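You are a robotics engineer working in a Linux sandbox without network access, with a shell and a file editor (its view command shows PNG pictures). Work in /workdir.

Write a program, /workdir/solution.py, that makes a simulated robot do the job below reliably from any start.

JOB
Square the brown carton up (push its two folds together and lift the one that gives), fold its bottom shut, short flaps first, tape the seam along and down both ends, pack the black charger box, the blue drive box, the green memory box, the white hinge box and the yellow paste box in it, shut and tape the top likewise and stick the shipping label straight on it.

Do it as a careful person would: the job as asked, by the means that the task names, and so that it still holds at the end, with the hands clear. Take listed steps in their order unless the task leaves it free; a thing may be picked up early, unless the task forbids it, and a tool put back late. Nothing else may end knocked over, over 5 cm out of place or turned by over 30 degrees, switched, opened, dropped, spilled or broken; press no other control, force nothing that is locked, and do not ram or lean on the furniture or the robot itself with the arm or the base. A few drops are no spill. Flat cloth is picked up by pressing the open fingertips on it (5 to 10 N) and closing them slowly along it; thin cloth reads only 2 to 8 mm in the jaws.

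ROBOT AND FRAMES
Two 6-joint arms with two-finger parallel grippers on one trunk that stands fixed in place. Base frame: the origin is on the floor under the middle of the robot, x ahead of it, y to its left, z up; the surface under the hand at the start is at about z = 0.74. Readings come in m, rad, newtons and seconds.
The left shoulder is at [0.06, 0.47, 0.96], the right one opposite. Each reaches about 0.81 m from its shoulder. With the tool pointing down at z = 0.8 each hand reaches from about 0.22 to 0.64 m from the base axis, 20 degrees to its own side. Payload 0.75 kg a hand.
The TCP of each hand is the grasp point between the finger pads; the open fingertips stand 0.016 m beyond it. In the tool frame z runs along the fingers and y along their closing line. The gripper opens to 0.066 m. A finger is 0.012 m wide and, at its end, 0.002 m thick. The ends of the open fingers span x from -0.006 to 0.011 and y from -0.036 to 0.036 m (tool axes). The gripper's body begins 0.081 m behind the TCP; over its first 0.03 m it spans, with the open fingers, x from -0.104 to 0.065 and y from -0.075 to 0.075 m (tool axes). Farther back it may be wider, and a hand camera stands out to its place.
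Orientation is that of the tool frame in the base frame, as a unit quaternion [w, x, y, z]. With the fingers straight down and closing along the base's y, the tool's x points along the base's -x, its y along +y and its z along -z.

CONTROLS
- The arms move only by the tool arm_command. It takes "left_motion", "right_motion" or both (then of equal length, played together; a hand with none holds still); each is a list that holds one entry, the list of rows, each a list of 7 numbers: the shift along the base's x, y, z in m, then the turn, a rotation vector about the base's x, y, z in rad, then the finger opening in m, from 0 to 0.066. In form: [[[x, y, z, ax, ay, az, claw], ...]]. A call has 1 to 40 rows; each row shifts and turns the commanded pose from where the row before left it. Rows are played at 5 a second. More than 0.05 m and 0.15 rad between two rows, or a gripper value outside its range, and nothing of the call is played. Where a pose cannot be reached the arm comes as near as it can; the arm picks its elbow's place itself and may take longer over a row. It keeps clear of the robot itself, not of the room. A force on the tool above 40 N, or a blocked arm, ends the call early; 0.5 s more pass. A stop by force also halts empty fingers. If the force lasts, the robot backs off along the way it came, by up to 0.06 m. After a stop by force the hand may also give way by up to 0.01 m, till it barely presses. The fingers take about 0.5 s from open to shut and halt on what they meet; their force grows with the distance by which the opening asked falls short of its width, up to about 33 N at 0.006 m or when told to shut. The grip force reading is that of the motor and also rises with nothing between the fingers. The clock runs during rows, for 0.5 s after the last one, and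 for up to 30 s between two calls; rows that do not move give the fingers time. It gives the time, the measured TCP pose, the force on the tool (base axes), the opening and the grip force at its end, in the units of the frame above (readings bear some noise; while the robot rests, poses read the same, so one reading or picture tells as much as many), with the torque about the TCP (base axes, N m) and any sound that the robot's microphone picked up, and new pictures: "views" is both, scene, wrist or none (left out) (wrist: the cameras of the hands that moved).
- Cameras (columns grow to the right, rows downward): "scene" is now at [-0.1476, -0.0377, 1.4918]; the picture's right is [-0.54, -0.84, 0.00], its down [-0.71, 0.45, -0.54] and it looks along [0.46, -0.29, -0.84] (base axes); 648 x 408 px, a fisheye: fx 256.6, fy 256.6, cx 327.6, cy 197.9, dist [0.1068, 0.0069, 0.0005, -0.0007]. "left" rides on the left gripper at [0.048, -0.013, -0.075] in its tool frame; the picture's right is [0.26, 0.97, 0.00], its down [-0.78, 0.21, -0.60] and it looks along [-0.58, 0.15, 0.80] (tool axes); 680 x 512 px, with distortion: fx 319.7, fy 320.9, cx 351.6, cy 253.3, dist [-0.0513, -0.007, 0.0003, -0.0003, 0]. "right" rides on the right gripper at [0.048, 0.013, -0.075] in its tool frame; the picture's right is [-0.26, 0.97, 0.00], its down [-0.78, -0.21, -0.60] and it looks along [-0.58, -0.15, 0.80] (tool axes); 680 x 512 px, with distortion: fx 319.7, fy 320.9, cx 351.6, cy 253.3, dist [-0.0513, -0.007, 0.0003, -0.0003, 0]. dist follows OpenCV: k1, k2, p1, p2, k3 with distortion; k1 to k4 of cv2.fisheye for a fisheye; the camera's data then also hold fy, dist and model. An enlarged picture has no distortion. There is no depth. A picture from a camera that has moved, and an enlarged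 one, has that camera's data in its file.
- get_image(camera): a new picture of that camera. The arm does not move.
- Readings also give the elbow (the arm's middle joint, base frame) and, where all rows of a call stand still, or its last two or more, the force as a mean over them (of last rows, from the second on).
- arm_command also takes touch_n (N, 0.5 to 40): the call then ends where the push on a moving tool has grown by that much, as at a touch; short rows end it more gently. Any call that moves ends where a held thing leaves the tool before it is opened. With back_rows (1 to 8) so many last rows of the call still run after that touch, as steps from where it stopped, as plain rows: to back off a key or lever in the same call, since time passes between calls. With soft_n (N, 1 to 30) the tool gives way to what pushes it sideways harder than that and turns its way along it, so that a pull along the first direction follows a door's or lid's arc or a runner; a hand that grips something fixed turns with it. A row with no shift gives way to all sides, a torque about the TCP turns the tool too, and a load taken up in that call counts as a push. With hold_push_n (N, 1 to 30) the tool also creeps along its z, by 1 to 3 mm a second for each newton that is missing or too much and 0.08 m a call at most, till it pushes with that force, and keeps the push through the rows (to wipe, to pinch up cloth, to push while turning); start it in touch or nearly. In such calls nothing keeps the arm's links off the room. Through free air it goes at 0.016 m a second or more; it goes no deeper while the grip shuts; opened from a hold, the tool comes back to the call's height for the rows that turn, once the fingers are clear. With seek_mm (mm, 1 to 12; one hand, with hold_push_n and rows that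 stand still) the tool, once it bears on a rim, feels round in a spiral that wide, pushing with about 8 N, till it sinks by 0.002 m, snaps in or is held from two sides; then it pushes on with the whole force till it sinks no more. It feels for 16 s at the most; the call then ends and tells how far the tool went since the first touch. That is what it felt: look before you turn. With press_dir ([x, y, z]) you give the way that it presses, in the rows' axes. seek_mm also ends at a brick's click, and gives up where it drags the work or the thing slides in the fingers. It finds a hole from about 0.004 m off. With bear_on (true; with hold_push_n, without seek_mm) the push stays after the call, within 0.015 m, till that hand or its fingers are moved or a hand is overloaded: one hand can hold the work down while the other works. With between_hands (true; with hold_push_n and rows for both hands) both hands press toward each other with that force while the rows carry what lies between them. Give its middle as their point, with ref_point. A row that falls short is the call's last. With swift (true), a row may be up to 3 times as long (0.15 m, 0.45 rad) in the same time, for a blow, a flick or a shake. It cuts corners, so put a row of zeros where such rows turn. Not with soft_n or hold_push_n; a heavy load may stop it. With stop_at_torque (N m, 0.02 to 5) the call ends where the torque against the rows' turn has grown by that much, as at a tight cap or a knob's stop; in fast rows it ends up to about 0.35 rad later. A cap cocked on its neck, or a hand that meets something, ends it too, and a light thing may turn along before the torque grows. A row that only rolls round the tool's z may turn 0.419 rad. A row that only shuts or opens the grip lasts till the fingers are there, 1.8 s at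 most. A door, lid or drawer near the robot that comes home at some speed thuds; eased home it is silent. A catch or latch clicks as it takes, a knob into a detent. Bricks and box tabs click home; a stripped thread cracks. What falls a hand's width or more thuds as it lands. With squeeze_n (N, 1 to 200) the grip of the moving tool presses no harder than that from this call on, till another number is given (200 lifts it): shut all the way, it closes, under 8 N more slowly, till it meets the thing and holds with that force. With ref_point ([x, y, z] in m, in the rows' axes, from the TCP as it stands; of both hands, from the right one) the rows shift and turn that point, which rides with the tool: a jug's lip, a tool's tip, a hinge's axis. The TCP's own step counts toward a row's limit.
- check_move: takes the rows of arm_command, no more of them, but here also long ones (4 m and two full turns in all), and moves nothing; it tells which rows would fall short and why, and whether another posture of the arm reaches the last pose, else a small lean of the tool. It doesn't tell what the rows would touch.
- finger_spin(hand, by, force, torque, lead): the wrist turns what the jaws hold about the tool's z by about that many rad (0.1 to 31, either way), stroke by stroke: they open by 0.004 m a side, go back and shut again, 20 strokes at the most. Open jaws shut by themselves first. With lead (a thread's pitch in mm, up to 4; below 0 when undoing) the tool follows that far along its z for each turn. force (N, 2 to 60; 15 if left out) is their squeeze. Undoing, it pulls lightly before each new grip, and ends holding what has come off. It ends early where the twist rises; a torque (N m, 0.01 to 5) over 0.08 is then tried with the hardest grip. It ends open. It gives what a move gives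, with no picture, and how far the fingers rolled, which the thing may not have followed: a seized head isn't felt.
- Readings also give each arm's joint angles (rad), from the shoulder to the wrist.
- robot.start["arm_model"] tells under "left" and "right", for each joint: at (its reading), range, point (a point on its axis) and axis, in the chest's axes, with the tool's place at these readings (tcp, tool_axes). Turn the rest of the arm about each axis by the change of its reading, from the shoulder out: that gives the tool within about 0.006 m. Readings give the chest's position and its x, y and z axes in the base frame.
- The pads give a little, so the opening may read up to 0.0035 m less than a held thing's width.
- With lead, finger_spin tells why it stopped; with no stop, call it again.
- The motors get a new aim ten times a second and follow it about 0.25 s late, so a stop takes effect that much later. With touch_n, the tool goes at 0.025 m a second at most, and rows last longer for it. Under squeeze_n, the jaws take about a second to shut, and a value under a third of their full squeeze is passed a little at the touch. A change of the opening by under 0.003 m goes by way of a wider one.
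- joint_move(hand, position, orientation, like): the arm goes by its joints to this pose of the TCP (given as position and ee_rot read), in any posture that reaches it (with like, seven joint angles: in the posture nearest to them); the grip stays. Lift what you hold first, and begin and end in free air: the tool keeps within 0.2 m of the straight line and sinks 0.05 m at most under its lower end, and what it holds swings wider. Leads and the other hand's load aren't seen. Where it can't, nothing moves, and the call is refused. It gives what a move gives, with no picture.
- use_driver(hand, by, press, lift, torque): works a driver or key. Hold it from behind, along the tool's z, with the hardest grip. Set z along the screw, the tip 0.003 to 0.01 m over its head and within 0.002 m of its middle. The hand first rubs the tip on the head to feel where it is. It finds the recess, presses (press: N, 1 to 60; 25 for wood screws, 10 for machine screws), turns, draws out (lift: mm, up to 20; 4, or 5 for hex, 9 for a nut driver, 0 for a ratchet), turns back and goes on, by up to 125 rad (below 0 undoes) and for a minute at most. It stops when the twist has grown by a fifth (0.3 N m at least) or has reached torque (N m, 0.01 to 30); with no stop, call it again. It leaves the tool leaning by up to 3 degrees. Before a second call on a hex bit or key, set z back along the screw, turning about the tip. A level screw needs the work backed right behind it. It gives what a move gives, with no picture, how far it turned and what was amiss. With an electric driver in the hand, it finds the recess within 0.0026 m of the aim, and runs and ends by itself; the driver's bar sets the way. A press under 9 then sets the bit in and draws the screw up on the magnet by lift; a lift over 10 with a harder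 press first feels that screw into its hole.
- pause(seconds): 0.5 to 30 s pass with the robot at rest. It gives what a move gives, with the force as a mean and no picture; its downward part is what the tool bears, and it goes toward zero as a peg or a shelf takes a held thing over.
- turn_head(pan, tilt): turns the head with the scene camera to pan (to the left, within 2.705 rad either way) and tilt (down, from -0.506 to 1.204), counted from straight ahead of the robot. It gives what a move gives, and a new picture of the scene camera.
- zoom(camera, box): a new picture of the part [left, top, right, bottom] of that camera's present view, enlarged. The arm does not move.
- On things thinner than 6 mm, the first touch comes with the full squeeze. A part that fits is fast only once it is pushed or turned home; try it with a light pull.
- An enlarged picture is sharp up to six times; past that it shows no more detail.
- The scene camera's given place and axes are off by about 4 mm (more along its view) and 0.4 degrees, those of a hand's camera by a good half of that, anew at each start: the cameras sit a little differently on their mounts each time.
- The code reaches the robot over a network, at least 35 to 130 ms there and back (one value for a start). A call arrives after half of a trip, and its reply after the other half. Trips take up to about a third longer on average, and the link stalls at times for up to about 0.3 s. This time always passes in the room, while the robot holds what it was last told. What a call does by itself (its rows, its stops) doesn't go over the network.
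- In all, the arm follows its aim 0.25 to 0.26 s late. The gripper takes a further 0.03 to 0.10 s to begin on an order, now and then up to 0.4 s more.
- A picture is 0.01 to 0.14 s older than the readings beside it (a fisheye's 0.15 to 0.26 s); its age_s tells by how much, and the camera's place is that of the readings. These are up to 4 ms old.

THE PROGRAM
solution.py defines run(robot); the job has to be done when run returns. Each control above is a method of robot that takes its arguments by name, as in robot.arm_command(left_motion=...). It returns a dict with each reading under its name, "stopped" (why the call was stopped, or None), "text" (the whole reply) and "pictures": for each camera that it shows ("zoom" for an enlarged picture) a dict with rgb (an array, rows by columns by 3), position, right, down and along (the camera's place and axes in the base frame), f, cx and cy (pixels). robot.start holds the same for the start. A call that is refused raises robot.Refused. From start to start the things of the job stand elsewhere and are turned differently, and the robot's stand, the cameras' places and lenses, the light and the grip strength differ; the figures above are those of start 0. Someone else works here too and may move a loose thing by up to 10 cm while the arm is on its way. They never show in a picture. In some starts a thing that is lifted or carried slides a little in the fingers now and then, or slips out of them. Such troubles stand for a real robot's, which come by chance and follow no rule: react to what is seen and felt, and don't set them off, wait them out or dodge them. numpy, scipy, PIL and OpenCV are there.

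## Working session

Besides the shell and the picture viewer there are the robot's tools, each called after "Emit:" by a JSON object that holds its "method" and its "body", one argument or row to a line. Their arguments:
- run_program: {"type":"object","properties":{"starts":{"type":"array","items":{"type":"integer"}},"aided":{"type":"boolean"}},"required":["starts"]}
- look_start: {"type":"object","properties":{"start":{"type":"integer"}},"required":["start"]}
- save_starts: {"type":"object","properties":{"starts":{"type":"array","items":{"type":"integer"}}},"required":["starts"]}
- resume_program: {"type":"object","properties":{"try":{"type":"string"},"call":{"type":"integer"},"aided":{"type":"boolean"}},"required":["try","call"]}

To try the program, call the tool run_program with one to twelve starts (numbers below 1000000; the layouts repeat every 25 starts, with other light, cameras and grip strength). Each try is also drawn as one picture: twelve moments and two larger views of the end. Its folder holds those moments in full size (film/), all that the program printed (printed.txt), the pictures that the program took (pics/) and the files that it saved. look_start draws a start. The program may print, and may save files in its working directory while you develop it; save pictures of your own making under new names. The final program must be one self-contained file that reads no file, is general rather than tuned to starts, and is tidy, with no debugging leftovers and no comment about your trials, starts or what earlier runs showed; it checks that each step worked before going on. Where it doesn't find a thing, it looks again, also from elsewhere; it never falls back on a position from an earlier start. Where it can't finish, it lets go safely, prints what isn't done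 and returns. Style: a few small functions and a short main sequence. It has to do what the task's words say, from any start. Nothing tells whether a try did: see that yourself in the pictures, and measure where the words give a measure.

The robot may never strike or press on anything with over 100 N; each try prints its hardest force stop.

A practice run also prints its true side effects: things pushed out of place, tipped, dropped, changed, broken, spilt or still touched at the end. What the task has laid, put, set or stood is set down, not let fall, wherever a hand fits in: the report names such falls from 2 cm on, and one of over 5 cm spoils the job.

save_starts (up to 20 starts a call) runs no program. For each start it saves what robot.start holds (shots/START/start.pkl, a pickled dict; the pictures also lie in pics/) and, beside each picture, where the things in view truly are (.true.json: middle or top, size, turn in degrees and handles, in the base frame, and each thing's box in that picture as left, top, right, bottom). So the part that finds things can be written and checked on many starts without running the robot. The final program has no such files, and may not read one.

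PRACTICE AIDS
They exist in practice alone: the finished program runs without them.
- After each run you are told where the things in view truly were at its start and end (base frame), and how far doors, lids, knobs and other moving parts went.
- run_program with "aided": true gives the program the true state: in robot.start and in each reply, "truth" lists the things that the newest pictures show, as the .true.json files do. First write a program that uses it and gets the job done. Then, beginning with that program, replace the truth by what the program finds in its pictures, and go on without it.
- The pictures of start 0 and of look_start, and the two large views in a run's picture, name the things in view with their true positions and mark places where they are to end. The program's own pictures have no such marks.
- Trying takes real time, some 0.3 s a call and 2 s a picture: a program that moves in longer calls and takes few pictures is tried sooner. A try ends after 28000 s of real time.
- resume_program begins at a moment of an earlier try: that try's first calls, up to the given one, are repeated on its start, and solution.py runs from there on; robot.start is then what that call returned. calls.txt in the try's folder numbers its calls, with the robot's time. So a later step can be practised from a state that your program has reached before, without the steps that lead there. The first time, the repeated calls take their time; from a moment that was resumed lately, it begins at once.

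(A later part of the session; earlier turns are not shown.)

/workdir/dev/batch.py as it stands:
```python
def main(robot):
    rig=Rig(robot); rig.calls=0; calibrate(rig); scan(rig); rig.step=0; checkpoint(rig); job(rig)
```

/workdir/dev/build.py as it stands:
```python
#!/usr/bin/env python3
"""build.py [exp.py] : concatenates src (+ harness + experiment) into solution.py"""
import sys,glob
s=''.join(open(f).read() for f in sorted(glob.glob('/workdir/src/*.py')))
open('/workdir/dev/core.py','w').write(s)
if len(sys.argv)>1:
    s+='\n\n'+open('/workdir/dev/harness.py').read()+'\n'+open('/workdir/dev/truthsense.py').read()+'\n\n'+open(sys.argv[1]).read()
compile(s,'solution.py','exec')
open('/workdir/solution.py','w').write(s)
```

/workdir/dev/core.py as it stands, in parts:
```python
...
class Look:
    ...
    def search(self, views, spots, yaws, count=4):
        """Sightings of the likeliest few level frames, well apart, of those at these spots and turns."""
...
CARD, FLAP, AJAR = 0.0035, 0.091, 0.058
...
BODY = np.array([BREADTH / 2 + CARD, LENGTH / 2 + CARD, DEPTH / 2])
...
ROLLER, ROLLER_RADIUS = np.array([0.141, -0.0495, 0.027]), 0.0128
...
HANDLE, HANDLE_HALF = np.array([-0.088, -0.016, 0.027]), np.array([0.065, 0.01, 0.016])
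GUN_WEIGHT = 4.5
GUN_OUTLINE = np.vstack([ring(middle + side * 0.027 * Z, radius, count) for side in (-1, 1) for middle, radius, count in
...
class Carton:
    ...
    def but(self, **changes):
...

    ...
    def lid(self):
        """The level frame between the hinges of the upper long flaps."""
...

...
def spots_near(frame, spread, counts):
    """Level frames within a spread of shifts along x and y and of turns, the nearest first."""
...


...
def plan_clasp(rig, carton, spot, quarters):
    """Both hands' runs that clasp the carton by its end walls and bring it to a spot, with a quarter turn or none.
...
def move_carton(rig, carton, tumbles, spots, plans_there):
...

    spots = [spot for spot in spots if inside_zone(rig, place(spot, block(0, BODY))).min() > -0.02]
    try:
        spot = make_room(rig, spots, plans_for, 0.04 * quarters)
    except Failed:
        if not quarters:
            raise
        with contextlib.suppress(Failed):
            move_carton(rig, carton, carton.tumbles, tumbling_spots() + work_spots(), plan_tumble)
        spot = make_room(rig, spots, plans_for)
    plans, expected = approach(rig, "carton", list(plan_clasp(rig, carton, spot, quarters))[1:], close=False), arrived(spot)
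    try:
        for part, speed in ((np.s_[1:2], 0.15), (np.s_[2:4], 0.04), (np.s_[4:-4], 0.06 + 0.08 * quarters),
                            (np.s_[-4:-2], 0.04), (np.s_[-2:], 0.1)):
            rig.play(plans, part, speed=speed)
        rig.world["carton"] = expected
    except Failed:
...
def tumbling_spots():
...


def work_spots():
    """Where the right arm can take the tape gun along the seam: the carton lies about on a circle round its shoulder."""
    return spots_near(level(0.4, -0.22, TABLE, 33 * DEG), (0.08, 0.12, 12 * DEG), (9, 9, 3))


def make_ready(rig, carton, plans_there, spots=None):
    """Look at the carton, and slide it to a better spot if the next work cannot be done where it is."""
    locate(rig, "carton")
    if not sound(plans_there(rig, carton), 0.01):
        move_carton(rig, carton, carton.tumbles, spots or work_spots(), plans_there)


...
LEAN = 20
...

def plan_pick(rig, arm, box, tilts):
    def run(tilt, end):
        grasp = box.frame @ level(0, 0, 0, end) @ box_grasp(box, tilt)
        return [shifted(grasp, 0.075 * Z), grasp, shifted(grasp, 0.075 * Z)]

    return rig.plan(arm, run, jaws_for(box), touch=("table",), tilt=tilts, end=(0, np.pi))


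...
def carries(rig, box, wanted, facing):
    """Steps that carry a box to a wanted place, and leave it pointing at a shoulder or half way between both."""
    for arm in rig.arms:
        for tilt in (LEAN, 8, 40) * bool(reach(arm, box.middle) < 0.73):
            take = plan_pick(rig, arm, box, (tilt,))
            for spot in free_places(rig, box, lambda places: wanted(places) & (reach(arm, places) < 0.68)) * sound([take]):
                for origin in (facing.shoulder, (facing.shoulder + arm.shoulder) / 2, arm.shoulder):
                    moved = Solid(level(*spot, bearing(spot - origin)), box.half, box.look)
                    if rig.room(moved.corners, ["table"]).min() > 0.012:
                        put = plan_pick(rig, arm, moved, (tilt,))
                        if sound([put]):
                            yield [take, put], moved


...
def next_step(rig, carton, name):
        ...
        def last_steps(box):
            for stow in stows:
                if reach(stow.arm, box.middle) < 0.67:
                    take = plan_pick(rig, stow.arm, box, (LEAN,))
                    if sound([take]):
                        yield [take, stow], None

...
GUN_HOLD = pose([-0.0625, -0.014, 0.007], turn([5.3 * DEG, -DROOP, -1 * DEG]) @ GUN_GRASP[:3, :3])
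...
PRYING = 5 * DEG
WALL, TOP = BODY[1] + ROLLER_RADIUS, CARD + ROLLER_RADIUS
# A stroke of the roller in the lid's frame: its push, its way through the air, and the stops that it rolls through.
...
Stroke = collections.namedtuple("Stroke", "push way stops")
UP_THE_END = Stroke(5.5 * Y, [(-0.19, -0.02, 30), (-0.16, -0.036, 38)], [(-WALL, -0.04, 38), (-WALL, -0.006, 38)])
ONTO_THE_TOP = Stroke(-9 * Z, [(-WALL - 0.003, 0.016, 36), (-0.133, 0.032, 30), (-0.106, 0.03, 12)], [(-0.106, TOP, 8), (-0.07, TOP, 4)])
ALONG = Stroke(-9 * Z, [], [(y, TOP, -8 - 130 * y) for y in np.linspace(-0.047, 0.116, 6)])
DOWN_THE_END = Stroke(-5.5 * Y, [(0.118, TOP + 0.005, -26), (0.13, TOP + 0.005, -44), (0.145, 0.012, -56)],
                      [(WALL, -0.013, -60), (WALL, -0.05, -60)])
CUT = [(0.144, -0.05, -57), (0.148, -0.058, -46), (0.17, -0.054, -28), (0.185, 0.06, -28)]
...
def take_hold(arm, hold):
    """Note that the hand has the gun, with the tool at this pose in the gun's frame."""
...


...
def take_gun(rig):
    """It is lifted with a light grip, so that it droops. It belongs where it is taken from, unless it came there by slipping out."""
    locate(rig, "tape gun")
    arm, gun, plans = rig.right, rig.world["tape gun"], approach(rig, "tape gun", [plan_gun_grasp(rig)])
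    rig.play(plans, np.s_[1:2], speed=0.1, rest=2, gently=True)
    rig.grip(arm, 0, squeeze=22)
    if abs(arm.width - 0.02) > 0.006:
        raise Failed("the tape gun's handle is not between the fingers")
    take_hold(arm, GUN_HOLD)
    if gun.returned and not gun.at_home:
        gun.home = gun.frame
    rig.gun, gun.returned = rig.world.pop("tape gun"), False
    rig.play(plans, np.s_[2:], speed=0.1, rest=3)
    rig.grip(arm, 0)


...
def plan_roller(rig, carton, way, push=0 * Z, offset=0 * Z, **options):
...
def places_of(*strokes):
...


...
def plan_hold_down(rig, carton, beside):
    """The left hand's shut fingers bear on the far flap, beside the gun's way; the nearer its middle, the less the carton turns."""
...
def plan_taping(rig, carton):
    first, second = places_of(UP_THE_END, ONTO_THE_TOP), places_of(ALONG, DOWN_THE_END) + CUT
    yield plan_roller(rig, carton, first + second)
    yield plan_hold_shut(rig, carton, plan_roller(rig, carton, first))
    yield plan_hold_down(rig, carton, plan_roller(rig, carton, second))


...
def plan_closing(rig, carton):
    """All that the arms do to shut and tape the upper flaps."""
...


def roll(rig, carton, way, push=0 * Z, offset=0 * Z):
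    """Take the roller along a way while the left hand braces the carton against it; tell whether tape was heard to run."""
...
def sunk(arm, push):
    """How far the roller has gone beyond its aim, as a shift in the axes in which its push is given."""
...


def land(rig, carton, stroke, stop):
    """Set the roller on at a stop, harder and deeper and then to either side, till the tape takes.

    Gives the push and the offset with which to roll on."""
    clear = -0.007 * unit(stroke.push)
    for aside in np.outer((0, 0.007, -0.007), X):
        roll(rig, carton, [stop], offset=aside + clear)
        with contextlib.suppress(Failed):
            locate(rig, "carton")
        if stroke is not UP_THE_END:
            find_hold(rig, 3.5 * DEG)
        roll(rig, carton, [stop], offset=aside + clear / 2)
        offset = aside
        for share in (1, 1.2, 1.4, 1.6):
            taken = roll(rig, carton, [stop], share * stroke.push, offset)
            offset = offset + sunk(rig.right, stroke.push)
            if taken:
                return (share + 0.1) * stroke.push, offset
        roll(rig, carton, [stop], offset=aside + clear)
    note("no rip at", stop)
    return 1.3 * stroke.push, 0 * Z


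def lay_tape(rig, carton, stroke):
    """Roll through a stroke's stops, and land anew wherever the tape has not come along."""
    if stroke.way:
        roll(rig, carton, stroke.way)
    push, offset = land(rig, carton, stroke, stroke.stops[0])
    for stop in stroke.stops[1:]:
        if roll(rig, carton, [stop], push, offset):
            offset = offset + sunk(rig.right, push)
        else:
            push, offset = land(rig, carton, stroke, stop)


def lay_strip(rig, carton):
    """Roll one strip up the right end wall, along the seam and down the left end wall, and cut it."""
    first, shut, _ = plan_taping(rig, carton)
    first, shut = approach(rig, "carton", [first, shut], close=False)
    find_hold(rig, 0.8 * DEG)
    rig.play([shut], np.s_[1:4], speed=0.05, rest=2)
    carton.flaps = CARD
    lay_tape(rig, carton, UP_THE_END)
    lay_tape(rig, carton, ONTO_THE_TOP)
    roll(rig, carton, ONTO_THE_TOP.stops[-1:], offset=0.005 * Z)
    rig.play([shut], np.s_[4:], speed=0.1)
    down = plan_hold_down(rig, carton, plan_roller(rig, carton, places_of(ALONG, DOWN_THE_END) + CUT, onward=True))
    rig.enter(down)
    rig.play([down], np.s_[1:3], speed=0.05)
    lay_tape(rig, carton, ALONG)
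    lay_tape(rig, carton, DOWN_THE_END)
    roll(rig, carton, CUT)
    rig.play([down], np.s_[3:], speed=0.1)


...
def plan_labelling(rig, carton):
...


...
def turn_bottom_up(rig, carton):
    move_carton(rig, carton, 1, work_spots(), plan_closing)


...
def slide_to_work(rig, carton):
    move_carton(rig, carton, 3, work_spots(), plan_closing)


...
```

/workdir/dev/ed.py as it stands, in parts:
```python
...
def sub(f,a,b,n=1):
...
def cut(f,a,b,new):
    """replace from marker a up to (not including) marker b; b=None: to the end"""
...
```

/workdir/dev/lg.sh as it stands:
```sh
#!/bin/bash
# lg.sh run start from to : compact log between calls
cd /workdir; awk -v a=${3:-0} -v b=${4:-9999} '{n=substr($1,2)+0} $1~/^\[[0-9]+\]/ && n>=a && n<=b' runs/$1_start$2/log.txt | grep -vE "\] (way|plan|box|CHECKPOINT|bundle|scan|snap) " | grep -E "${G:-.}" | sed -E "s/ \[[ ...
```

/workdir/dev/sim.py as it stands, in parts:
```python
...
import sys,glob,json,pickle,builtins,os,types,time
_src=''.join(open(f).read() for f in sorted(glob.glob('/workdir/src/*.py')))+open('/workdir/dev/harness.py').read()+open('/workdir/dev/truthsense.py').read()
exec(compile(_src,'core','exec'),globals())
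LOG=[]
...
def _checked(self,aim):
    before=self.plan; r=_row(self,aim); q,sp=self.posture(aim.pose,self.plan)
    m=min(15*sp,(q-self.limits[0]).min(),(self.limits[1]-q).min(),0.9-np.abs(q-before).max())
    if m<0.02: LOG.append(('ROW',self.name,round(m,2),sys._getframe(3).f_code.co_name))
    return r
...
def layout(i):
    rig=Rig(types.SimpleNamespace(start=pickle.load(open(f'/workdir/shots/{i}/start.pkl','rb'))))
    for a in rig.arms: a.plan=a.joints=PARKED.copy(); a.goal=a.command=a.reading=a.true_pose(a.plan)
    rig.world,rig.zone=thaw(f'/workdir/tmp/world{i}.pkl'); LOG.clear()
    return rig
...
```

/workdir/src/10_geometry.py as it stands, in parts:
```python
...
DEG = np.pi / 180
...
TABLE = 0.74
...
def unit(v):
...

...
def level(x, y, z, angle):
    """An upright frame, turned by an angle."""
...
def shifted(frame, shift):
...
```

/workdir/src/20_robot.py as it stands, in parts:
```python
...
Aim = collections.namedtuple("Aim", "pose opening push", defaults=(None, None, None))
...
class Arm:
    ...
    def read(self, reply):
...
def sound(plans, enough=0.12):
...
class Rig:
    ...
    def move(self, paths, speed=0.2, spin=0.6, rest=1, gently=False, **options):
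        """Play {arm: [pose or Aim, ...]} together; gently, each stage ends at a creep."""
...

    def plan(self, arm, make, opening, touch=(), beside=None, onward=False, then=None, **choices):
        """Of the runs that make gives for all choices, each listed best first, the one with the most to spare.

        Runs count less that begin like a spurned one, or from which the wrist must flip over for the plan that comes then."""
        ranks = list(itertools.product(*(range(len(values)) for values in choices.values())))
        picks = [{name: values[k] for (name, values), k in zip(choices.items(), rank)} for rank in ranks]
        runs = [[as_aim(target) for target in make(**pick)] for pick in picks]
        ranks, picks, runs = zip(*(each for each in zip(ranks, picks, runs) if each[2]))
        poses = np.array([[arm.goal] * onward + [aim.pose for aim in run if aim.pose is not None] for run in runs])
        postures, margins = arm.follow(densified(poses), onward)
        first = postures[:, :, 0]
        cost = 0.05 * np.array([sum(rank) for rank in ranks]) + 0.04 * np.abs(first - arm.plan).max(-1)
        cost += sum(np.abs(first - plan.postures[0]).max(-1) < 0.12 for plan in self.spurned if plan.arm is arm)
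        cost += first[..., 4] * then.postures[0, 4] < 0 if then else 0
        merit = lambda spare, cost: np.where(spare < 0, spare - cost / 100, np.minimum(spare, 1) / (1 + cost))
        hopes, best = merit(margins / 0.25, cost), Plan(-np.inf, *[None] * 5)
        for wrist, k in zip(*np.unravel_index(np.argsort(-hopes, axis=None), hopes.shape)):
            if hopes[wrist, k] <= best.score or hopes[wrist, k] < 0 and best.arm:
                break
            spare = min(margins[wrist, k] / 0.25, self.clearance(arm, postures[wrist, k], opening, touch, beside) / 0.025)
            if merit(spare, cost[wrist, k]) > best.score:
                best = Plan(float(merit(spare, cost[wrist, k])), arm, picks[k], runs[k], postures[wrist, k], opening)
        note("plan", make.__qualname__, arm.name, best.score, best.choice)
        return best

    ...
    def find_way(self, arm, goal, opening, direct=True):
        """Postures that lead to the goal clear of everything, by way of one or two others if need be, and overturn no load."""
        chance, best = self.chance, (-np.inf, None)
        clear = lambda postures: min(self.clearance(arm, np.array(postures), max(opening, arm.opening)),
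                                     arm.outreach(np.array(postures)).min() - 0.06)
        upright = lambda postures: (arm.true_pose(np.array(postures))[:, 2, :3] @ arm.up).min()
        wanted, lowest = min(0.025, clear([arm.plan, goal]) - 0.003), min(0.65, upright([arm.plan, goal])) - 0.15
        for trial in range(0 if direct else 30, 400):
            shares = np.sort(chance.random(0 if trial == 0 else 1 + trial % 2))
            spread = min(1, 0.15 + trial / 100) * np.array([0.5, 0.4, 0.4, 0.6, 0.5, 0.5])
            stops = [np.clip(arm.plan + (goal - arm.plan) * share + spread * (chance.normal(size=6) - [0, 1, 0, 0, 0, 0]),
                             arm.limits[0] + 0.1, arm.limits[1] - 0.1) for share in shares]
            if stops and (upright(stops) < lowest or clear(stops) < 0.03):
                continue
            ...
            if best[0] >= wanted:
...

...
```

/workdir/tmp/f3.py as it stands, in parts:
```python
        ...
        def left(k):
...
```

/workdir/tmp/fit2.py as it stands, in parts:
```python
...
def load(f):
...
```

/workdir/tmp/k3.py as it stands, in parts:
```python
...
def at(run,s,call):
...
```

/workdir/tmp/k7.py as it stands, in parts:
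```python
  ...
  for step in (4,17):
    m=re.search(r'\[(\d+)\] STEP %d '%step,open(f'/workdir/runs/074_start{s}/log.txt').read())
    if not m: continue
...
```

```bash
cd /workdir && grep -h "orange" runs/074_start{89,90}/log.txt | cut -c1-150; G="ROLL|held|TROUBLE|no rip|orange|SEE carton" W=150 dev/lg.sh 074 89 440 560 | sed 's/lean .0 {.*//' | awk '/held/{f=1} f{print} /TROUBLE/{if(f)exit}' | cut -c1-100
```

```text
[205] orange [33. 24. 23. 23. 22. 23. 23. 23. 24. 23. 25. 24. nan nan 52. 54.]
[583] orange [32. 30. 29. 27. 27. 26. 26. 27. 30. 32. 34. 35. 37. 38. 39.  1.]
[654] orange [32. 31. 28. 28. 27. 26. 25. 27. 31. 33. 35. 35. 36. 38. 56. 55.]
[466] orange [26. 23. 23. 24. 24. 23. 24. 24. 25. 26. 27. 27. 41. 40. 50.  0.]
[566] orange [27. 24. 23. 24. 24. 24. 24. 25. 25. 25. 26. 27. 37. 36. 50. 52.]
[520] SEE held h .10 .33 moved 2 4 1 .9 err -1 3 -1 .4
[522] ROLL want [4. -158. -34.] got [2. -157. -36.] w19.7 T-.20 
[523] ROLL want [4. -142. -38.] got [1. -140. -37.] w19.7 T-.15 
[525] SEE carton lh .09 .53 moved -3 0 0 .6 err -2 2 0 .5 
[526] ROLL want [4. -138. -38.] got [2. -137. -39.] w19.7 T-.14 
[527] ROLL want [6. -129. -32.] got [5. -124. -32.] w20.1 T-.79 rip
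[528] ROLL want [6. -123. 3.] got [6. -122. 1.] w20.3 T-1.15 rip
[529] ROLL want [3. -106. 30.] got [1. -105. 30.] w19.9 T.09 
[530] ROLL want [3. -106. 23.] got [3. -104. 24.] w19.9 T.10 
[532] SEE carton lh .09 .48 moved 1 -0 0 .3 err -1 2 0 .3 
[533] SEE held h .14 .39 moved 6 -18 -4 6.4 err 3 3 0 2.2
[534] ROLL want [3. -106. 20.] got [1. -104. 20.] w19.9 T-.01 
[535] ROLL want [2. -112. 15.] got [-1. -114. 13.] w19.6 T.29 rip
[536] ROLL want [2. -76. 13.] got [1. -80. 13.] w19.4 T.32 rip
[537] ROLL want [3. -71. 21.] got [2. -71. 21.] w19.4 T.04 
[541] ROLL want [3. -48. 23.] got [2. -48. 23.] w19.4 T.05 
[543] SEE carton lh .10 .46 moved -1 -1 0 .6 err -3 1 0 .4 
[544] SEE held h .16 .42 moved -5 4 -0 2.2 err 2 0 -1 1.5
[545] ROLL want [3. -48. 20.] got [1. -48. 19.] w19.4 T.17 
[546] ROLL want [2. -51. 16.] got [-3. -53. 13.] w19.4 T.24 rip
[547] ROLL want [2. -17. 13.] got [. -20. 13.] w19.4 T.14 rip
[548] ROLL want [3. 17. 13.] got [1. 12. 13.] w19.4 T-.03 rip
[549] ROLL want [3. 51. 13.] got [1. 45. 13.] w19.4 T-.08 rip
[550] ROLL want [3. 85. 13.] got [3. 80. 13.] w19.4 T-.17 rip
[551] ROLL want [4. 119. 12.] got [4. 113. 13.] w19.4 T-.28 rip
[552] ROLL want [2. 141. 16.] got [-2. 140. 14.] w19.3 T.44 
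[553] ROLL want [2. 140. -9.] got [-1. 140. -12.] w19.4 T.42 
[555] SEE carton lh .06 .36 moved -1 -0 0 .3 err -3 1 0 .0 
[556] SEE held h .23 .53 moved -4 10 -13 6.0 err 3 -1 2 .6
[557] ROLL want [2. 136. -8.] got [-1. 136. -10.] w19.4 T.47 
[558] ROLL want [. 128. -1.] got [-. 126. -2.] w20.4 T.99 rip
[559] ROLL want [-. 126. -38.] got [-1. 120. -40.] w21.2 T1.03 
[560] ROLL want [2. 140. -45.] got [-. 140. -46.] w21.2 T.32 
```

```bash
cd /workdir && cat > tmp/k8.py <<'E'
import sys; sys.path.insert(0,'/workdir/tmp')
from k3 import *
import sim,re; sim.WHY=True
s=76; m=re.search(r'\[(\d+)\] STEP 17 ',open(f'/workdir/runs/074_start{s}/log.txt').read())
rig=at('074',s,int(m[1])); c0=rig.world['carton']; take_hold(rig.right,GUN_HOLD)
for ang in (15,21,27,33):
  for y in (-.25,-.22,-.19):
    out=[]
    for x in (.38,.4,.42,.44,.46):
        c=c0.but(frame=level(x,y,TABLE,ang*DEG)); o=[]
        for lean in (-66,-70,-74):
            LOG.clear()
            way=places_of(ALONG)+[(0.118, TOP + 0.005, -26), (0.13, TOP + 0.005, -44), (0.145, 0.012, lean+4),(WALL,-.013,lean),(WALL,-.05,lean)]+CUT
            p=plan_roller(rig,c,way,-5.5*Y); o.append('%.1f%s'%(p.score,LOG[-1][-1][0]))
        h=plan_hold_down(rig,c,p); out.append(','.join(o)+' h%.1f'%h.score)
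    print(ang,y,' | '.join(out).replace('0.','.'))
E
python3 tmp/k8.py
```

```text
15 -0.25 -1.0r,-1.5r,-2.0r h-.8 | -1.2r,-1.7r,-2.2r h-1.3 | -1.4r,-1.9r,-2.4r h-1.4 | -1.7r,-2.2r,-2.7r h-1.5 | -2.0r,-2.5r,-3.0r h-1.5
15 -0.22 -2.7r,-3.2r,-3.8r h-.1 | -2.9r,-3.4r,-4.0r h-.3 | -3.1r,-3.7r,-4.2r h-.9 | -3.4r,-3.9r,-4.5r h-1.1 | -3.7r,-4.2r,-4.7r h-1.3
15 -0.19 -4.5r,-5.0r,-5.6r h.2 | -4.7r,-5.2r,-5.8r h.1 | -4.9r,-5.4r,-6.0r h.2 | -5.2r,-5.7r,-6.2r h.0 | -5.4r,-5.9r,-6.5r h-.3
21 -0.25 .3q,-.1q,-.7q h.3 | .3q,-.2q,-.9q h.2 | .2q,-.3q,-.9q h-.3 | .1q,-.5q,-.9q h-.8 | -.1q,-.8q,-.9q h-1.0
21 -0.22 -.9r,-1.4r,-1.9r h.3 | -1.0r,-1.5r,-2.0r h.3 | -1.2r,-1.7r,-2.2r h.1 | -1.4r,-1.8r,-2.4r h-.0 | -1.6r,-2.1r,-2.6r h-.7
21 -0.19 -2.7r,-3.2r,-3.7r h.6 | -2.8r,-3.3r,-3.8r h.4 | -2.9r,-3.4r,-4.0r h.3 | -3.1r,-3.6r,-4.1r h.1 | -3.4r,-3.8r,-4.4r h.1
27 -0.25 .2b,-.3b,-1.0b h.3 | .4b,-.2b,-.3b h.3 | .7b,.5b,.3q h.3 | .9q,.6q,.3q h.2 | .8q,.5q,.2q h-.1
27 -0.22 .2b,-.3b,-1.0b h.3 | .4b,-.2b,-.5q h.5 | .3q,-.1q,-.6q h.3 | .3q,-.1q,-.9q h.3 | .2q,-.3q,-.9q h.3
27 -0.19 -.7r,-1.2r,-1.7r h.5 | -.8r,-1.2r,-1.8r h.4 | -.9r,-1.3r,-1.9r h.5 | -1.0r,-1.5r,-2.0r h.4 | -1.2r,-1.6r,-2.1r h.3
33 -0.25 .2b,-.4b,-1.1b h.3 | .2b,-.4b,-1.0b h.5 | .3b,-.3b,-.7b h.3 | .4b,.1b,.1b h.3 | 1.0b,.9b,.8q h.3
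33 -0.22 .2b,-.4b,-1.1b h.5 | .2b,-.4b,-1.0b h.4 | .3b,-.3b,-.7b h.6 | .4b,.1b,.1b h.4 | 1.0q,.7q,.4q h.3
33 -0.19 .2b,-.4b,-1.1b h.5 | .2b,-.4b,-1.0b h.5 | .3b,-.3b,-.7b h.5 | .4b,.1b,-.3q h.3 | .4q,.1q,-.4q h.5
```

```bash
cd /workdir && cat > tmp/e2.py <<'E'
import sys; sys.path.insert(0,'/workdir/dev')
from ed import *
cut('70','DOWN_THE_END = ','CUT = ','''# The flatter the gun lies, the less it pries the fingers apart.
DOWN_THE_END = [Stroke(-5.5 * Y, [(0.118, TOP + 0.005, -26), (0.13, TOP + 0.005, -44), (0.145, 0.012, -56), (0.146, 0.004, lean)],
                       [(WALL, -0.013, lean), (WALL, -0.049, lean)]) for lean in (-76, -72, -68, -64, -60)]
''')
sub('70','places_of(UP_THE_END, ONTO_THE_TOP), places_of(ALONG, DOWN_THE_END) + CUT','places_of(UP_THE_END, ONTO_THE_TOP), places_of(ALONG, DOWN_THE_END[-1]) + CUT')
sub('70','plan_roller(rig, carton, places_of(ALONG, DOWN_THE_END) + CUT, onward=True)','plan_roller(rig, carton, places_of(ALONG, DOWN_THE_END[-1]) + CUT, onward=True)')
sub('70','''    lay_tape(rig, carton, DOWN_THE_END)
''','''    has_room = lambda stroke: sound([plan_roller(rig, carton, places_of(stroke) + CUT, stroke.push, onward=True)], 0.25)
    lay_tape(rig, carton, next(filter(has_room, DOWN_THE_END), DOWN_THE_END[-1]))
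''')
sub('70','''            if taken:
                return (share + 0.1) * stroke.push, offset
''','''            if taken:
                return (share + 0.1) * stroke.push, offset
            if rig.right.width > HANDLE_WIDTH + 0.003:
                break
''')
sub('70','''    """Roll through a stroke's stops, and land anew wherever the tape has not come along."""''','''    """Roll through a stroke's stops. Land anew wherever the tape has not come along, or the gun would twist out of pried fingers."""''')
sub('70','''        if roll(rig, carton, [stop], push, offset):
''','''        if (push[1] >= 0 or rig.right.width < HANDLE_WIDTH + 0.0003) and roll(rig, carton, [stop], push, offset):
''')
sub('70','''    for aside in np.outer((0, 0.007, -0.007), X):
''','''    if rig.right.push.any():
        rig.move({rig.right: [Aim(shifted(rig.right.goal, carton.lid[:3, :3] @ clear), None, 0 * Z)], rig.left: [Aim(push=rig.left.push * Z)]})
    for aside in np.outer((0, 0.007, -0.007), X):
''')
sub('70','abs(arm.width - 0.02) > 0.006','abs(arm.width - HANDLE_WIDTH) > 0.006')
sub('40','GUN_WEIGHT = 4.5','GUN_WEIGHT, HANDLE_WIDTH = 4.5, 2 * HANDLE_HALF[1]')
sub('60','''def work_spots():
    """Where the right arm can take the tape gun along the seam: the carton lies about on a circle round its shoulder."""
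    return spots_near(level(0.4, -0.22, TABLE, 33 * DEG), (0.08, 0.12, 12 * DEG), (9, 9, 3))''','''def work_spots(tumbles):
    """Where the right arm can take the tape gun along the seam: the carton lies about on a circle round its shoulder."""
    x, y = (0.45, -0.245) if tumbles == 3 else (0.4, -0.22)
    return spots_near(level(x, y, TABLE, 33 * DEG), (0.08, 0.12, 12 * DEG), (9, 9, 3))''')
sub('60','tumbling_spots() + work_spots()','tumbling_spots() + work_spots(1)')
sub('60','spots or work_spots()','spots or work_spots(carton.tumbles)')
sub('90','1, work_spots()','1, work_spots(1)')
sub('90','3, work_spots()','3, work_spots(3)')
sub('65','def plan_pick(rig, arm, box, tilts):','def plan_pick(rig, arm, box, tilts, then=None):')
sub('65','touch=("table",), tilt=tilts','touch=("table",), then=then, tilt=tilts')
sub('65','plan_pick(rig, stow.arm, box, (LEAN,))','plan_pick(rig, stow.arm, box, (LEAN,), stow)')
sub('65','put = plan_pick(rig, arm, moved, (tilt,))','put = plan_pick(rig, arm, moved, (tilt,), take)')
sub('20','or from which the wrist must flip over for the plan that comes then."""','or between which and a partner plan the wrist must flip over."""')
sub('20','then=None','partner=None'); sub('20','then.postures[0, 4] < 0 if then else 0','partner.postures[0, 4] < 0 if partner else 0')
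sub('65','then=None','partner=None'); sub('65','then=then','partner=partner')
E
python3 tmp/e2.py; cat > tmp/k9.py <<'E'
import sys; sys.path.insert(0,'/workdir/tmp')
from k3 import *
import sim,re; sim.WHY=True
for s in (76,83,89,97):
  m=re.search(r'\[(\d+)\] STEP 15 ',open(f'/workdir/runs/074_start{s}/log.txt').read())
  rig=at('074',s,int(m[1])); c0=rig.world['carton']
  for x,y,a in ((.4,-.22,33),(.45,-.245,33),(.455,-.24,30),(.44,-.25,30)):
    c=c0.but(frame=level(x,y,TABLE,a*DEG)); rig.world['carton']=c
    print(s,x,y,a,np.round([p.score for p in plan_closing(rig,c)],1),np.round([p.score for p in plan_labelling(rig,c.but(flaps=CARD))],1),np.round([p.score for p in plan_clasp(rig,c0,c.frame,0)],1))
E
python3 tmp/k9.py
```

```text
76 0.4 -0.22 33 [0.9 0.9 0.9 0.9 0.9 1.  1.  0.4 0.9] [0.7 0.3] [1.  0.9 0.7]
76 0.45 -0.245 33 [ 0.9  0.7  0.9 -1.   0.9  1.   0.8  0.4  0.9] [ 0.9 -0.1] [1.1 0.9 0.8]
76 0.455 -0.24 30 [ 0.9  0.4  0.9 -0.9  0.9  1.   0.8  0.4  0.9] [ 0.9 -2.6] [0.9 0.9 0.8]
76 0.44 -0.25 30 [ 0.9  0.6  0.9 -1.   0.9  1.   0.8  0.4  0.9] [ 0.9 -1.3] [1.2 0.9 0.8]
83 0.4 -0.22 33 [0.9 0.9 0.9 0.9 0.9 1.  1.  0.5 0.9] [0.8 0.4] [-0.2  0.9  0.7]
83 0.45 -0.245 33 [ 0.9  0.7  0.9 -0.9  0.9  0.1  0.8  0.4  0.9] [ 0.9 -0.1] [0.7 0.9 0.2]
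83 0.455 -0.24 30 [ 0.9  0.5  0.9 -0.8  0.9 -0.4  0.8  0.4  0.9] [ 0.9 -2.6] [ 0.6  0.9 -0.1]
83 0.44 -0.25 30 [ 0.9  0.7  0.9 -0.9  0.9  0.1  0.8  0.4  0.9] [ 0.9 -1.3] [0.7 0.9 0.2]
89 0.4 -0.22 33 [ 0.9  0.8 -0.8  0.9  0.   0.5  1.   0.5  0.5] [0.9 0.4] [0.4 0.2 0.6]
89 0.45 -0.245 33 [ 0.9  0.8 -0.7 -0.8  0.2 -0.5  0.8  0.4  0.5] [0.9 0.1] [-1.2  0.2  0.6]
89 0.455 -0.24 30 [ 0.9  0.6 -0.7 -0.8  0.4 -0.5  0.7  0.4  0.7] [ 0.9 -2. ] [-1.1  0.2  0.6]
89 0.44 -0.25 30 [ 0.9  0.7 -1.1 -0.9  0.1 -0.9  0.7  0.4  0.3] [ 0.9 -0.9] [-1.1  0.2  0.6]
97 0.4 -0.22 33 [0.9 0.9 0.9 0.9 0.9 0.9 1.  0.5 0.9] [0.9 0.5] [2.7 0.7 0.7]
97 0.45 -0.245 33 [ 0.9  0.8  0.1 -0.9  0.9 -0.1  0.8  0.4  0.9] [ 0.9 -0.2] [2.  0.4 0.6]
97 0.455 -0.24 30 [ 0.9  0.5  0.2 -0.8  0.9 -0.1  0.8  0.4  0.9] [ 0.9 -2.9] [2.1 0.5 0.6]
97 0.44 -0.25 30 [ 0.9  0.6  0.1 -0.9  0.9 -0.5  0.8  0.4  0.9] [ 0.9 -1.5] [2.  0.5 0.6]
```

```bash
cd /workdir && cat > tmp/e3.py <<'E'
import sys; sys.path.insert(0,'/workdir/dev')
from ed import *
sub('60','def work_spots(tumbles):','def work_spots():')
sub('60','''    x, y = (0.45, -0.245) if tumbles == 3 else (0.4, -0.22)
    return spots_near(level(x, y, TABLE''','''    return spots_near(level(0.4, -0.22, TABLE''')
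sub('60','work_spots(1)','work_spots()'); sub('60','work_spots(carton.tumbles)','work_spots()'); sub('90','work_spots(1)','work_spots()'); sub('90','work_spots(3)','work_spots()')
sub('70','(-76, -72, -68, -64, -60)','(-76, -70, -65, -60)')
cut('70','def lay_tape(','def lay_strip','''def lay_tape(rig, carton, stroke):
    """Roll through a stroke's stops. Land anew wherever the tape has not come along, or the gun would twist out of pried fingers."""
    if stroke.way:
        roll(rig, carton, stroke.way)
    pried = rig.right.width + 0.0009
    push, offset = land(rig, carton, stroke, stroke.stops[0])
    for last, stop in zip(stroke.stops, stroke.stops[1:]):
        if rig.right.width > pried:
            roll(rig, carton, [last], offset=-LIFT_OFF * unit(push))
        elif roll(rig, carton, [stop], push, offset):
            offset = offset + sunk(rig.right, push)
            continue
        push, offset = land(rig, carton, stroke, stop)


''')
cut('70','    if rig.right.push.any():\n        rig.move({rig.right: [Aim(shifted','    for aside in np.outer','')
sub('70','clear = -0.007 * unit','clear = -LIFT_OFF * unit')
sub('70','WALL, TOP = BODY[1] + ROLLER_RADIUS, CARD + ROLLER_RADIUS','WALL, TOP, LIFT_OFF = BODY[1] + ROLLER_RADIUS, CARD + ROLLER_RADIUS, 0.007')
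E
python3 tmp/e3.py; sed -i 's/^\(.*\)print("unused local"/\1pass # print("unused local"/' dev/lint.py; cat dev/lint.py | head -21; (timeout 570 python3 tmp/t9.py 3 10 12 17 8 > tmp/o0 2>&1 & timeout 570 python3 tmp/t9.py 18 20 0 4 7 15 > tmp/o1 2>&1; wait); cat tmp/o0 tmp/o1
```

```text
"""undefined globals, locals that shadow module names, unused module names"""
import sys,ast,symtable,builtins,re
src=open(sys.argv[1] if len(sys.argv)>1 else '/workdir/dev/core.py').read()
top=symtable.symtable(src,'x','exec'); G={s.get_name() for s in top.get_symbols() if s.is_assigned() or s.is_imported() or s.is_namespace()}
used=set(s.get_name() for s in top.get_symbols() if s.is_referenced())
def walk(t,path):
    for s in t.get_symbols():
        n=s.get_name()
        if s.is_global():
            used.add(n)
            if n not in G and not hasattr(builtins,n): print('undefined',n,'in',path)
        elif t.get_type()=='function' and (s.is_assigned() or s.is_parameter()):
            if n in G and '-s' in sys.argv: print('shadow',n,'in',path)
            if not s.is_referenced() and not n.startswith(('_','.')) and not any(n in [x.get_name() for x in c.get_symbols()] for c in t.get_children()): print('unused local',n,'in',path)
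    for c in t.get_children(): walk(c,path+'.'+c.get_name())
for c in top.get_children(): walk(c,c.get_name())
print('unused',sorted(G-used))
for c in ast.walk(ast.parse(src)):
    if isinstance(c,ast.ClassDef):
        for f in c.body:
            if isinstance(f,ast.FunctionDef) and not f.name.startswith('__') and not re.search(r'\.'+f.name+r'\b',src): print('unused method',c.name,f.name)
3 0:0.41 1:0.34 5:0.41 6:0.35 7:dL sR 9:dR sR 11:sR 12:sR 13:sR 14:0.50 13s robot 853s
10 0:bla dL 0.37 0.37 1:0.34 5:0.41 6:0.35 7:dL sR 9:dR sR 11:dL sR 12:dR sR 13:dR sR 14:0.50 20s robot 938s
12 0:0.63 1:bla dL 0.24 5:0.13 6:0.23 7:dL sR 9:dR sR 11:dL sR 12:dL sR 13:sR 14:0.33 42s robot 893s
17 0:bla dL 0.35 1:0.33 4:ROWtravel ROWtravel ROWtravel ROWtravel ROWtravel ROWtravel ROWtravel 5:0.29 6:0.35 7:dL sR 9:dL sR 11:dL sR 12:dR sR 13:dR sR 14:0.50 21s robot 935s
8 0:0.11 1:0.31 5:blu dL bla cL blu cL 0.21 6:0.22 7:sR 9:dR dR sR 11:dL sR 12:sR 13:sR 14:0.31 41s robot 957s
18 0:0.37 1:0.33 5:0.29 6:0.35 7:dL sR 9:dL sR 11:dL sR 12:dR sR 13:sR 14:0.50 14s robot 885s
20 0:0.35 1:0.34 5:0.41 6:0.35 7:dL sR 9:dL sR 11:dL sR 12:dR sR 13:sR 14:0.50 13s robot 896s
0 0:0.33 1:0.33 5:bla dL 0.38 6:0.35 7:dL sR 9:dR sR 11:sR 12:dR sR 13:dR sR 14:0.50 16s robot 903s
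4 0:0.30 1:0.34 5:0.28 6:0.35 7:sR 9:dL sR 11:sR 12:dR sR 13:dR sR 14:0.50 17s robot 871s
7 0:0.38 1:0.33 5:0.41 6:0.35 7:dL sR 9:dL sR 11:dL sR 12:dR sR 13:dR sR 14:0.50 15s robot 917s
15 0:0.33 1:0.34 5:0.41 6:0.35 7:dL sR 9:dR sR 11:sR 12:dR sR 13:sR 14:0.50 12s robot 868s
```

```bash
cd /workdir; nproc; sed -i "s/LOG.append(('ROW',self.name,round(m,2),sys._getframe(3).f_code.co_name))/LOG.append(('ROW',self.name,round(m,2),sys._getframe(3).f_code.co_name[:4]+('%s%.2f%s'%(self.name[0],15*sp,q.round(2)) if os.environ.get('V') else '')))/" dev/sim.py; V=1 python3 tmp/t9.py 17 | cut -c1-600; (timeout 570 python3 tmp/t9.py 1 2 5 6 9 11 13 > tmp/o0 2>&1 & timeout 570 python3 tmp/t9.py 14 16 21 22 23 24 > tmp/o1 2>&1; wait); cat tmp/o0 tmp/o1
```

```text
2
17 0:bla dL 0.35 1:0.33 4:ROWtravr0.02[ 1.45  0.3   0.31 -0.74  1.98  1.39] ROWtravr0.01[ 1.45  0.29  0.26 -0.73  2.02  1.46] ROWtravr0.00[ 1.45  0.28  0.21 -0.71  2.06  1.54] ROWtravr0.00[ 1.45  0.23  0.23 -0.68  2.07  1.64] ROWtravr0.00[ 1.38  0.24  0.22 -0.65  2.02  1.64] ROWtravr0.01[ 1.3   0.21  0.27 -0.62  1.94  1.66] ROWtravr0.02[ 1.23  0.18  0.33 -0.58  1.87  1.69] 5:0.29 6:0.35 7:dL sR 9:dL sR 11:dL sR 12:dR sR 13:dR sR 14:0.50 21s robot 935s
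1 0:blu cR bla dL 0.32 1:0.33 5:0.32 6:0.34 7:sR 9:dR sR 11:sR 12:sR 13:dR sR 14:0.50 14s robot 891s
2 0:0.42 1:0.33 5:0.29 6:0.35 7:dL sR 9:dL sR 11:dL sR 12:dR sR 13:sR 14:0.50 13s robot 882s
5 0:blu cL whi cR yel cR 0.26 0.34 1:0.34 4:ROWtrav ROWtrav ROWtrav ROWtrav ROWtrav ROWtrav ROWtrav 5:0.28 6:0.35 7:dL sR 9:dL sR 11:dL sR 12:sR 13:sR 14:0.50 27s robot 955s
6 0:0.50 1:0.33 5:0.38 6:0.35 7:dL sR 9:dL cL sR 11:dL sR 12:dR sR 13:dR sR 14:0.53 19s robot 929s
9 0:0.41 1:0.33 5:0.32 6:0.33 7:dL sR 9:dR sR 11:sR 12:dR sR 13:sR 14:0.50 14s robot 864s
11 0:0.24 1:0.33 5:0.29 6:0.30 7:dL sR 9:dL sR 11:dL sR 12:dR sR 13:sR 14:0.41 20s robot 889s
13 0:bla cL 0.61 1:0.51 5:0.29 6:0.35 7:dL sR 9:dL sR 11:dL sR 12:sR 13:sR 14:0.50 22s robot 885s
14 0:0.35 1:0.18 4:ROWtrav ROWtrav ROWtrav ROWtrav ROWtrav 5:0.25 6:0.28 7:dL sR 9:dL cL sR 11:dL sR 12:dL sR 13:sR 14:0.36 32s robot 926s
16 0:0.40 1:0.33 5:0.41 6:0.35 7:sR 9:dR sR 11:sR 12:sR 13:sR 14:0.50 12s robot 824s
21 0:0.27 1:0.25 5:0.41 6:0.35 7:dL sR 9:dR sR 11:dL sR 12:sR 13:sR 14:0.50 13s robot 862s
22 0:0.27 1:0.33 5:0.41 6:0.35 7:dL sR 9:dR sR 11:dL sR 12:dL ROWdrag ROWdrag ROWdrag ROWdrag ROWdrag ROWdrag ROWdrag ROWdrag ROWdrag ROWdrag ROWdrag ROWdrag ROWdrag ROWdrag ROWdrag ROWdrag ROWdrag ROWdrag ROWdrag ROWdrag dL cL sR 13:sR 14:0.50 33s robot 940s
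23 0:0.30 1:0.34 5:0.29 6:0.35 7:dL sR 9:dL cL sR 11:dL sR 12:sR 13:sR 14:0.50 29s robot 897s
24 0:whi dR yel dR 0.21 0.30 1:0.31 5:0.18 6:0.33 7:dL sR 9:dR sR 11:dL sR 12:sR 13:sR 14:0.50 50s robot 938s
```

```bash
cd /workdir && python3 - <<'E'
import sys; sys.path.insert(0,'/workdir/dev')
from ed import *
sub('20','arm.limits[0] + 0.1, arm.limits[1] - 0.1) for share','arm.limits[0] + [0.1, 0.1, 0.6, 0.1, 0.1, 0.1], arm.limits[1] - 0.1) for share')
E
python3 -c "
import pickle; s=pickle.load(open('/workdir/shots/0/start.pkl','rb')); print(s['arm_model']['right']['range'])"; V=1 python3 tmp/t9.py 17 22 | cut -c1-300
cp dev/batch.py dev/e.py; python3 dev/build.py dev/e.py
```

```text
[[-3.05433, 3.05433], [-1.81514, 1.22173], [0.0, 0.0], [0.03491, 3.10669], [-3.05433, 3.05433], [-1.8326, 2.19911], [-3.05433, 3.05433]]
17 0:bla dL 0.35 1:0.33 5:0.29 6:0.35 7:dL sR 9:dL sR 11:dL sR 12:dR sR 13:dR sR 14:0.50 22s robot 935s
22 0:0.27 1:0.33 5:0.41 6:0.35 7:dL sR 9:dR sR 11:dL sR 12:dL ROWdragl0.22[ 0.27  1.2   0.64  0.51  0.7  -0.78] ROWdragl0.22[ 0.27  1.21  0.64  0.51  0.7  -0.78] ROWdragl0.22[ 0.27  1.21  0.64  0.51  0.7  -0.78] ROWdragl0.22[ 0.27  1.21  0.64  0.51  0.7  -0.78] ROWdragl0.22[ 0.27  1.21  0.64  0.51  
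```

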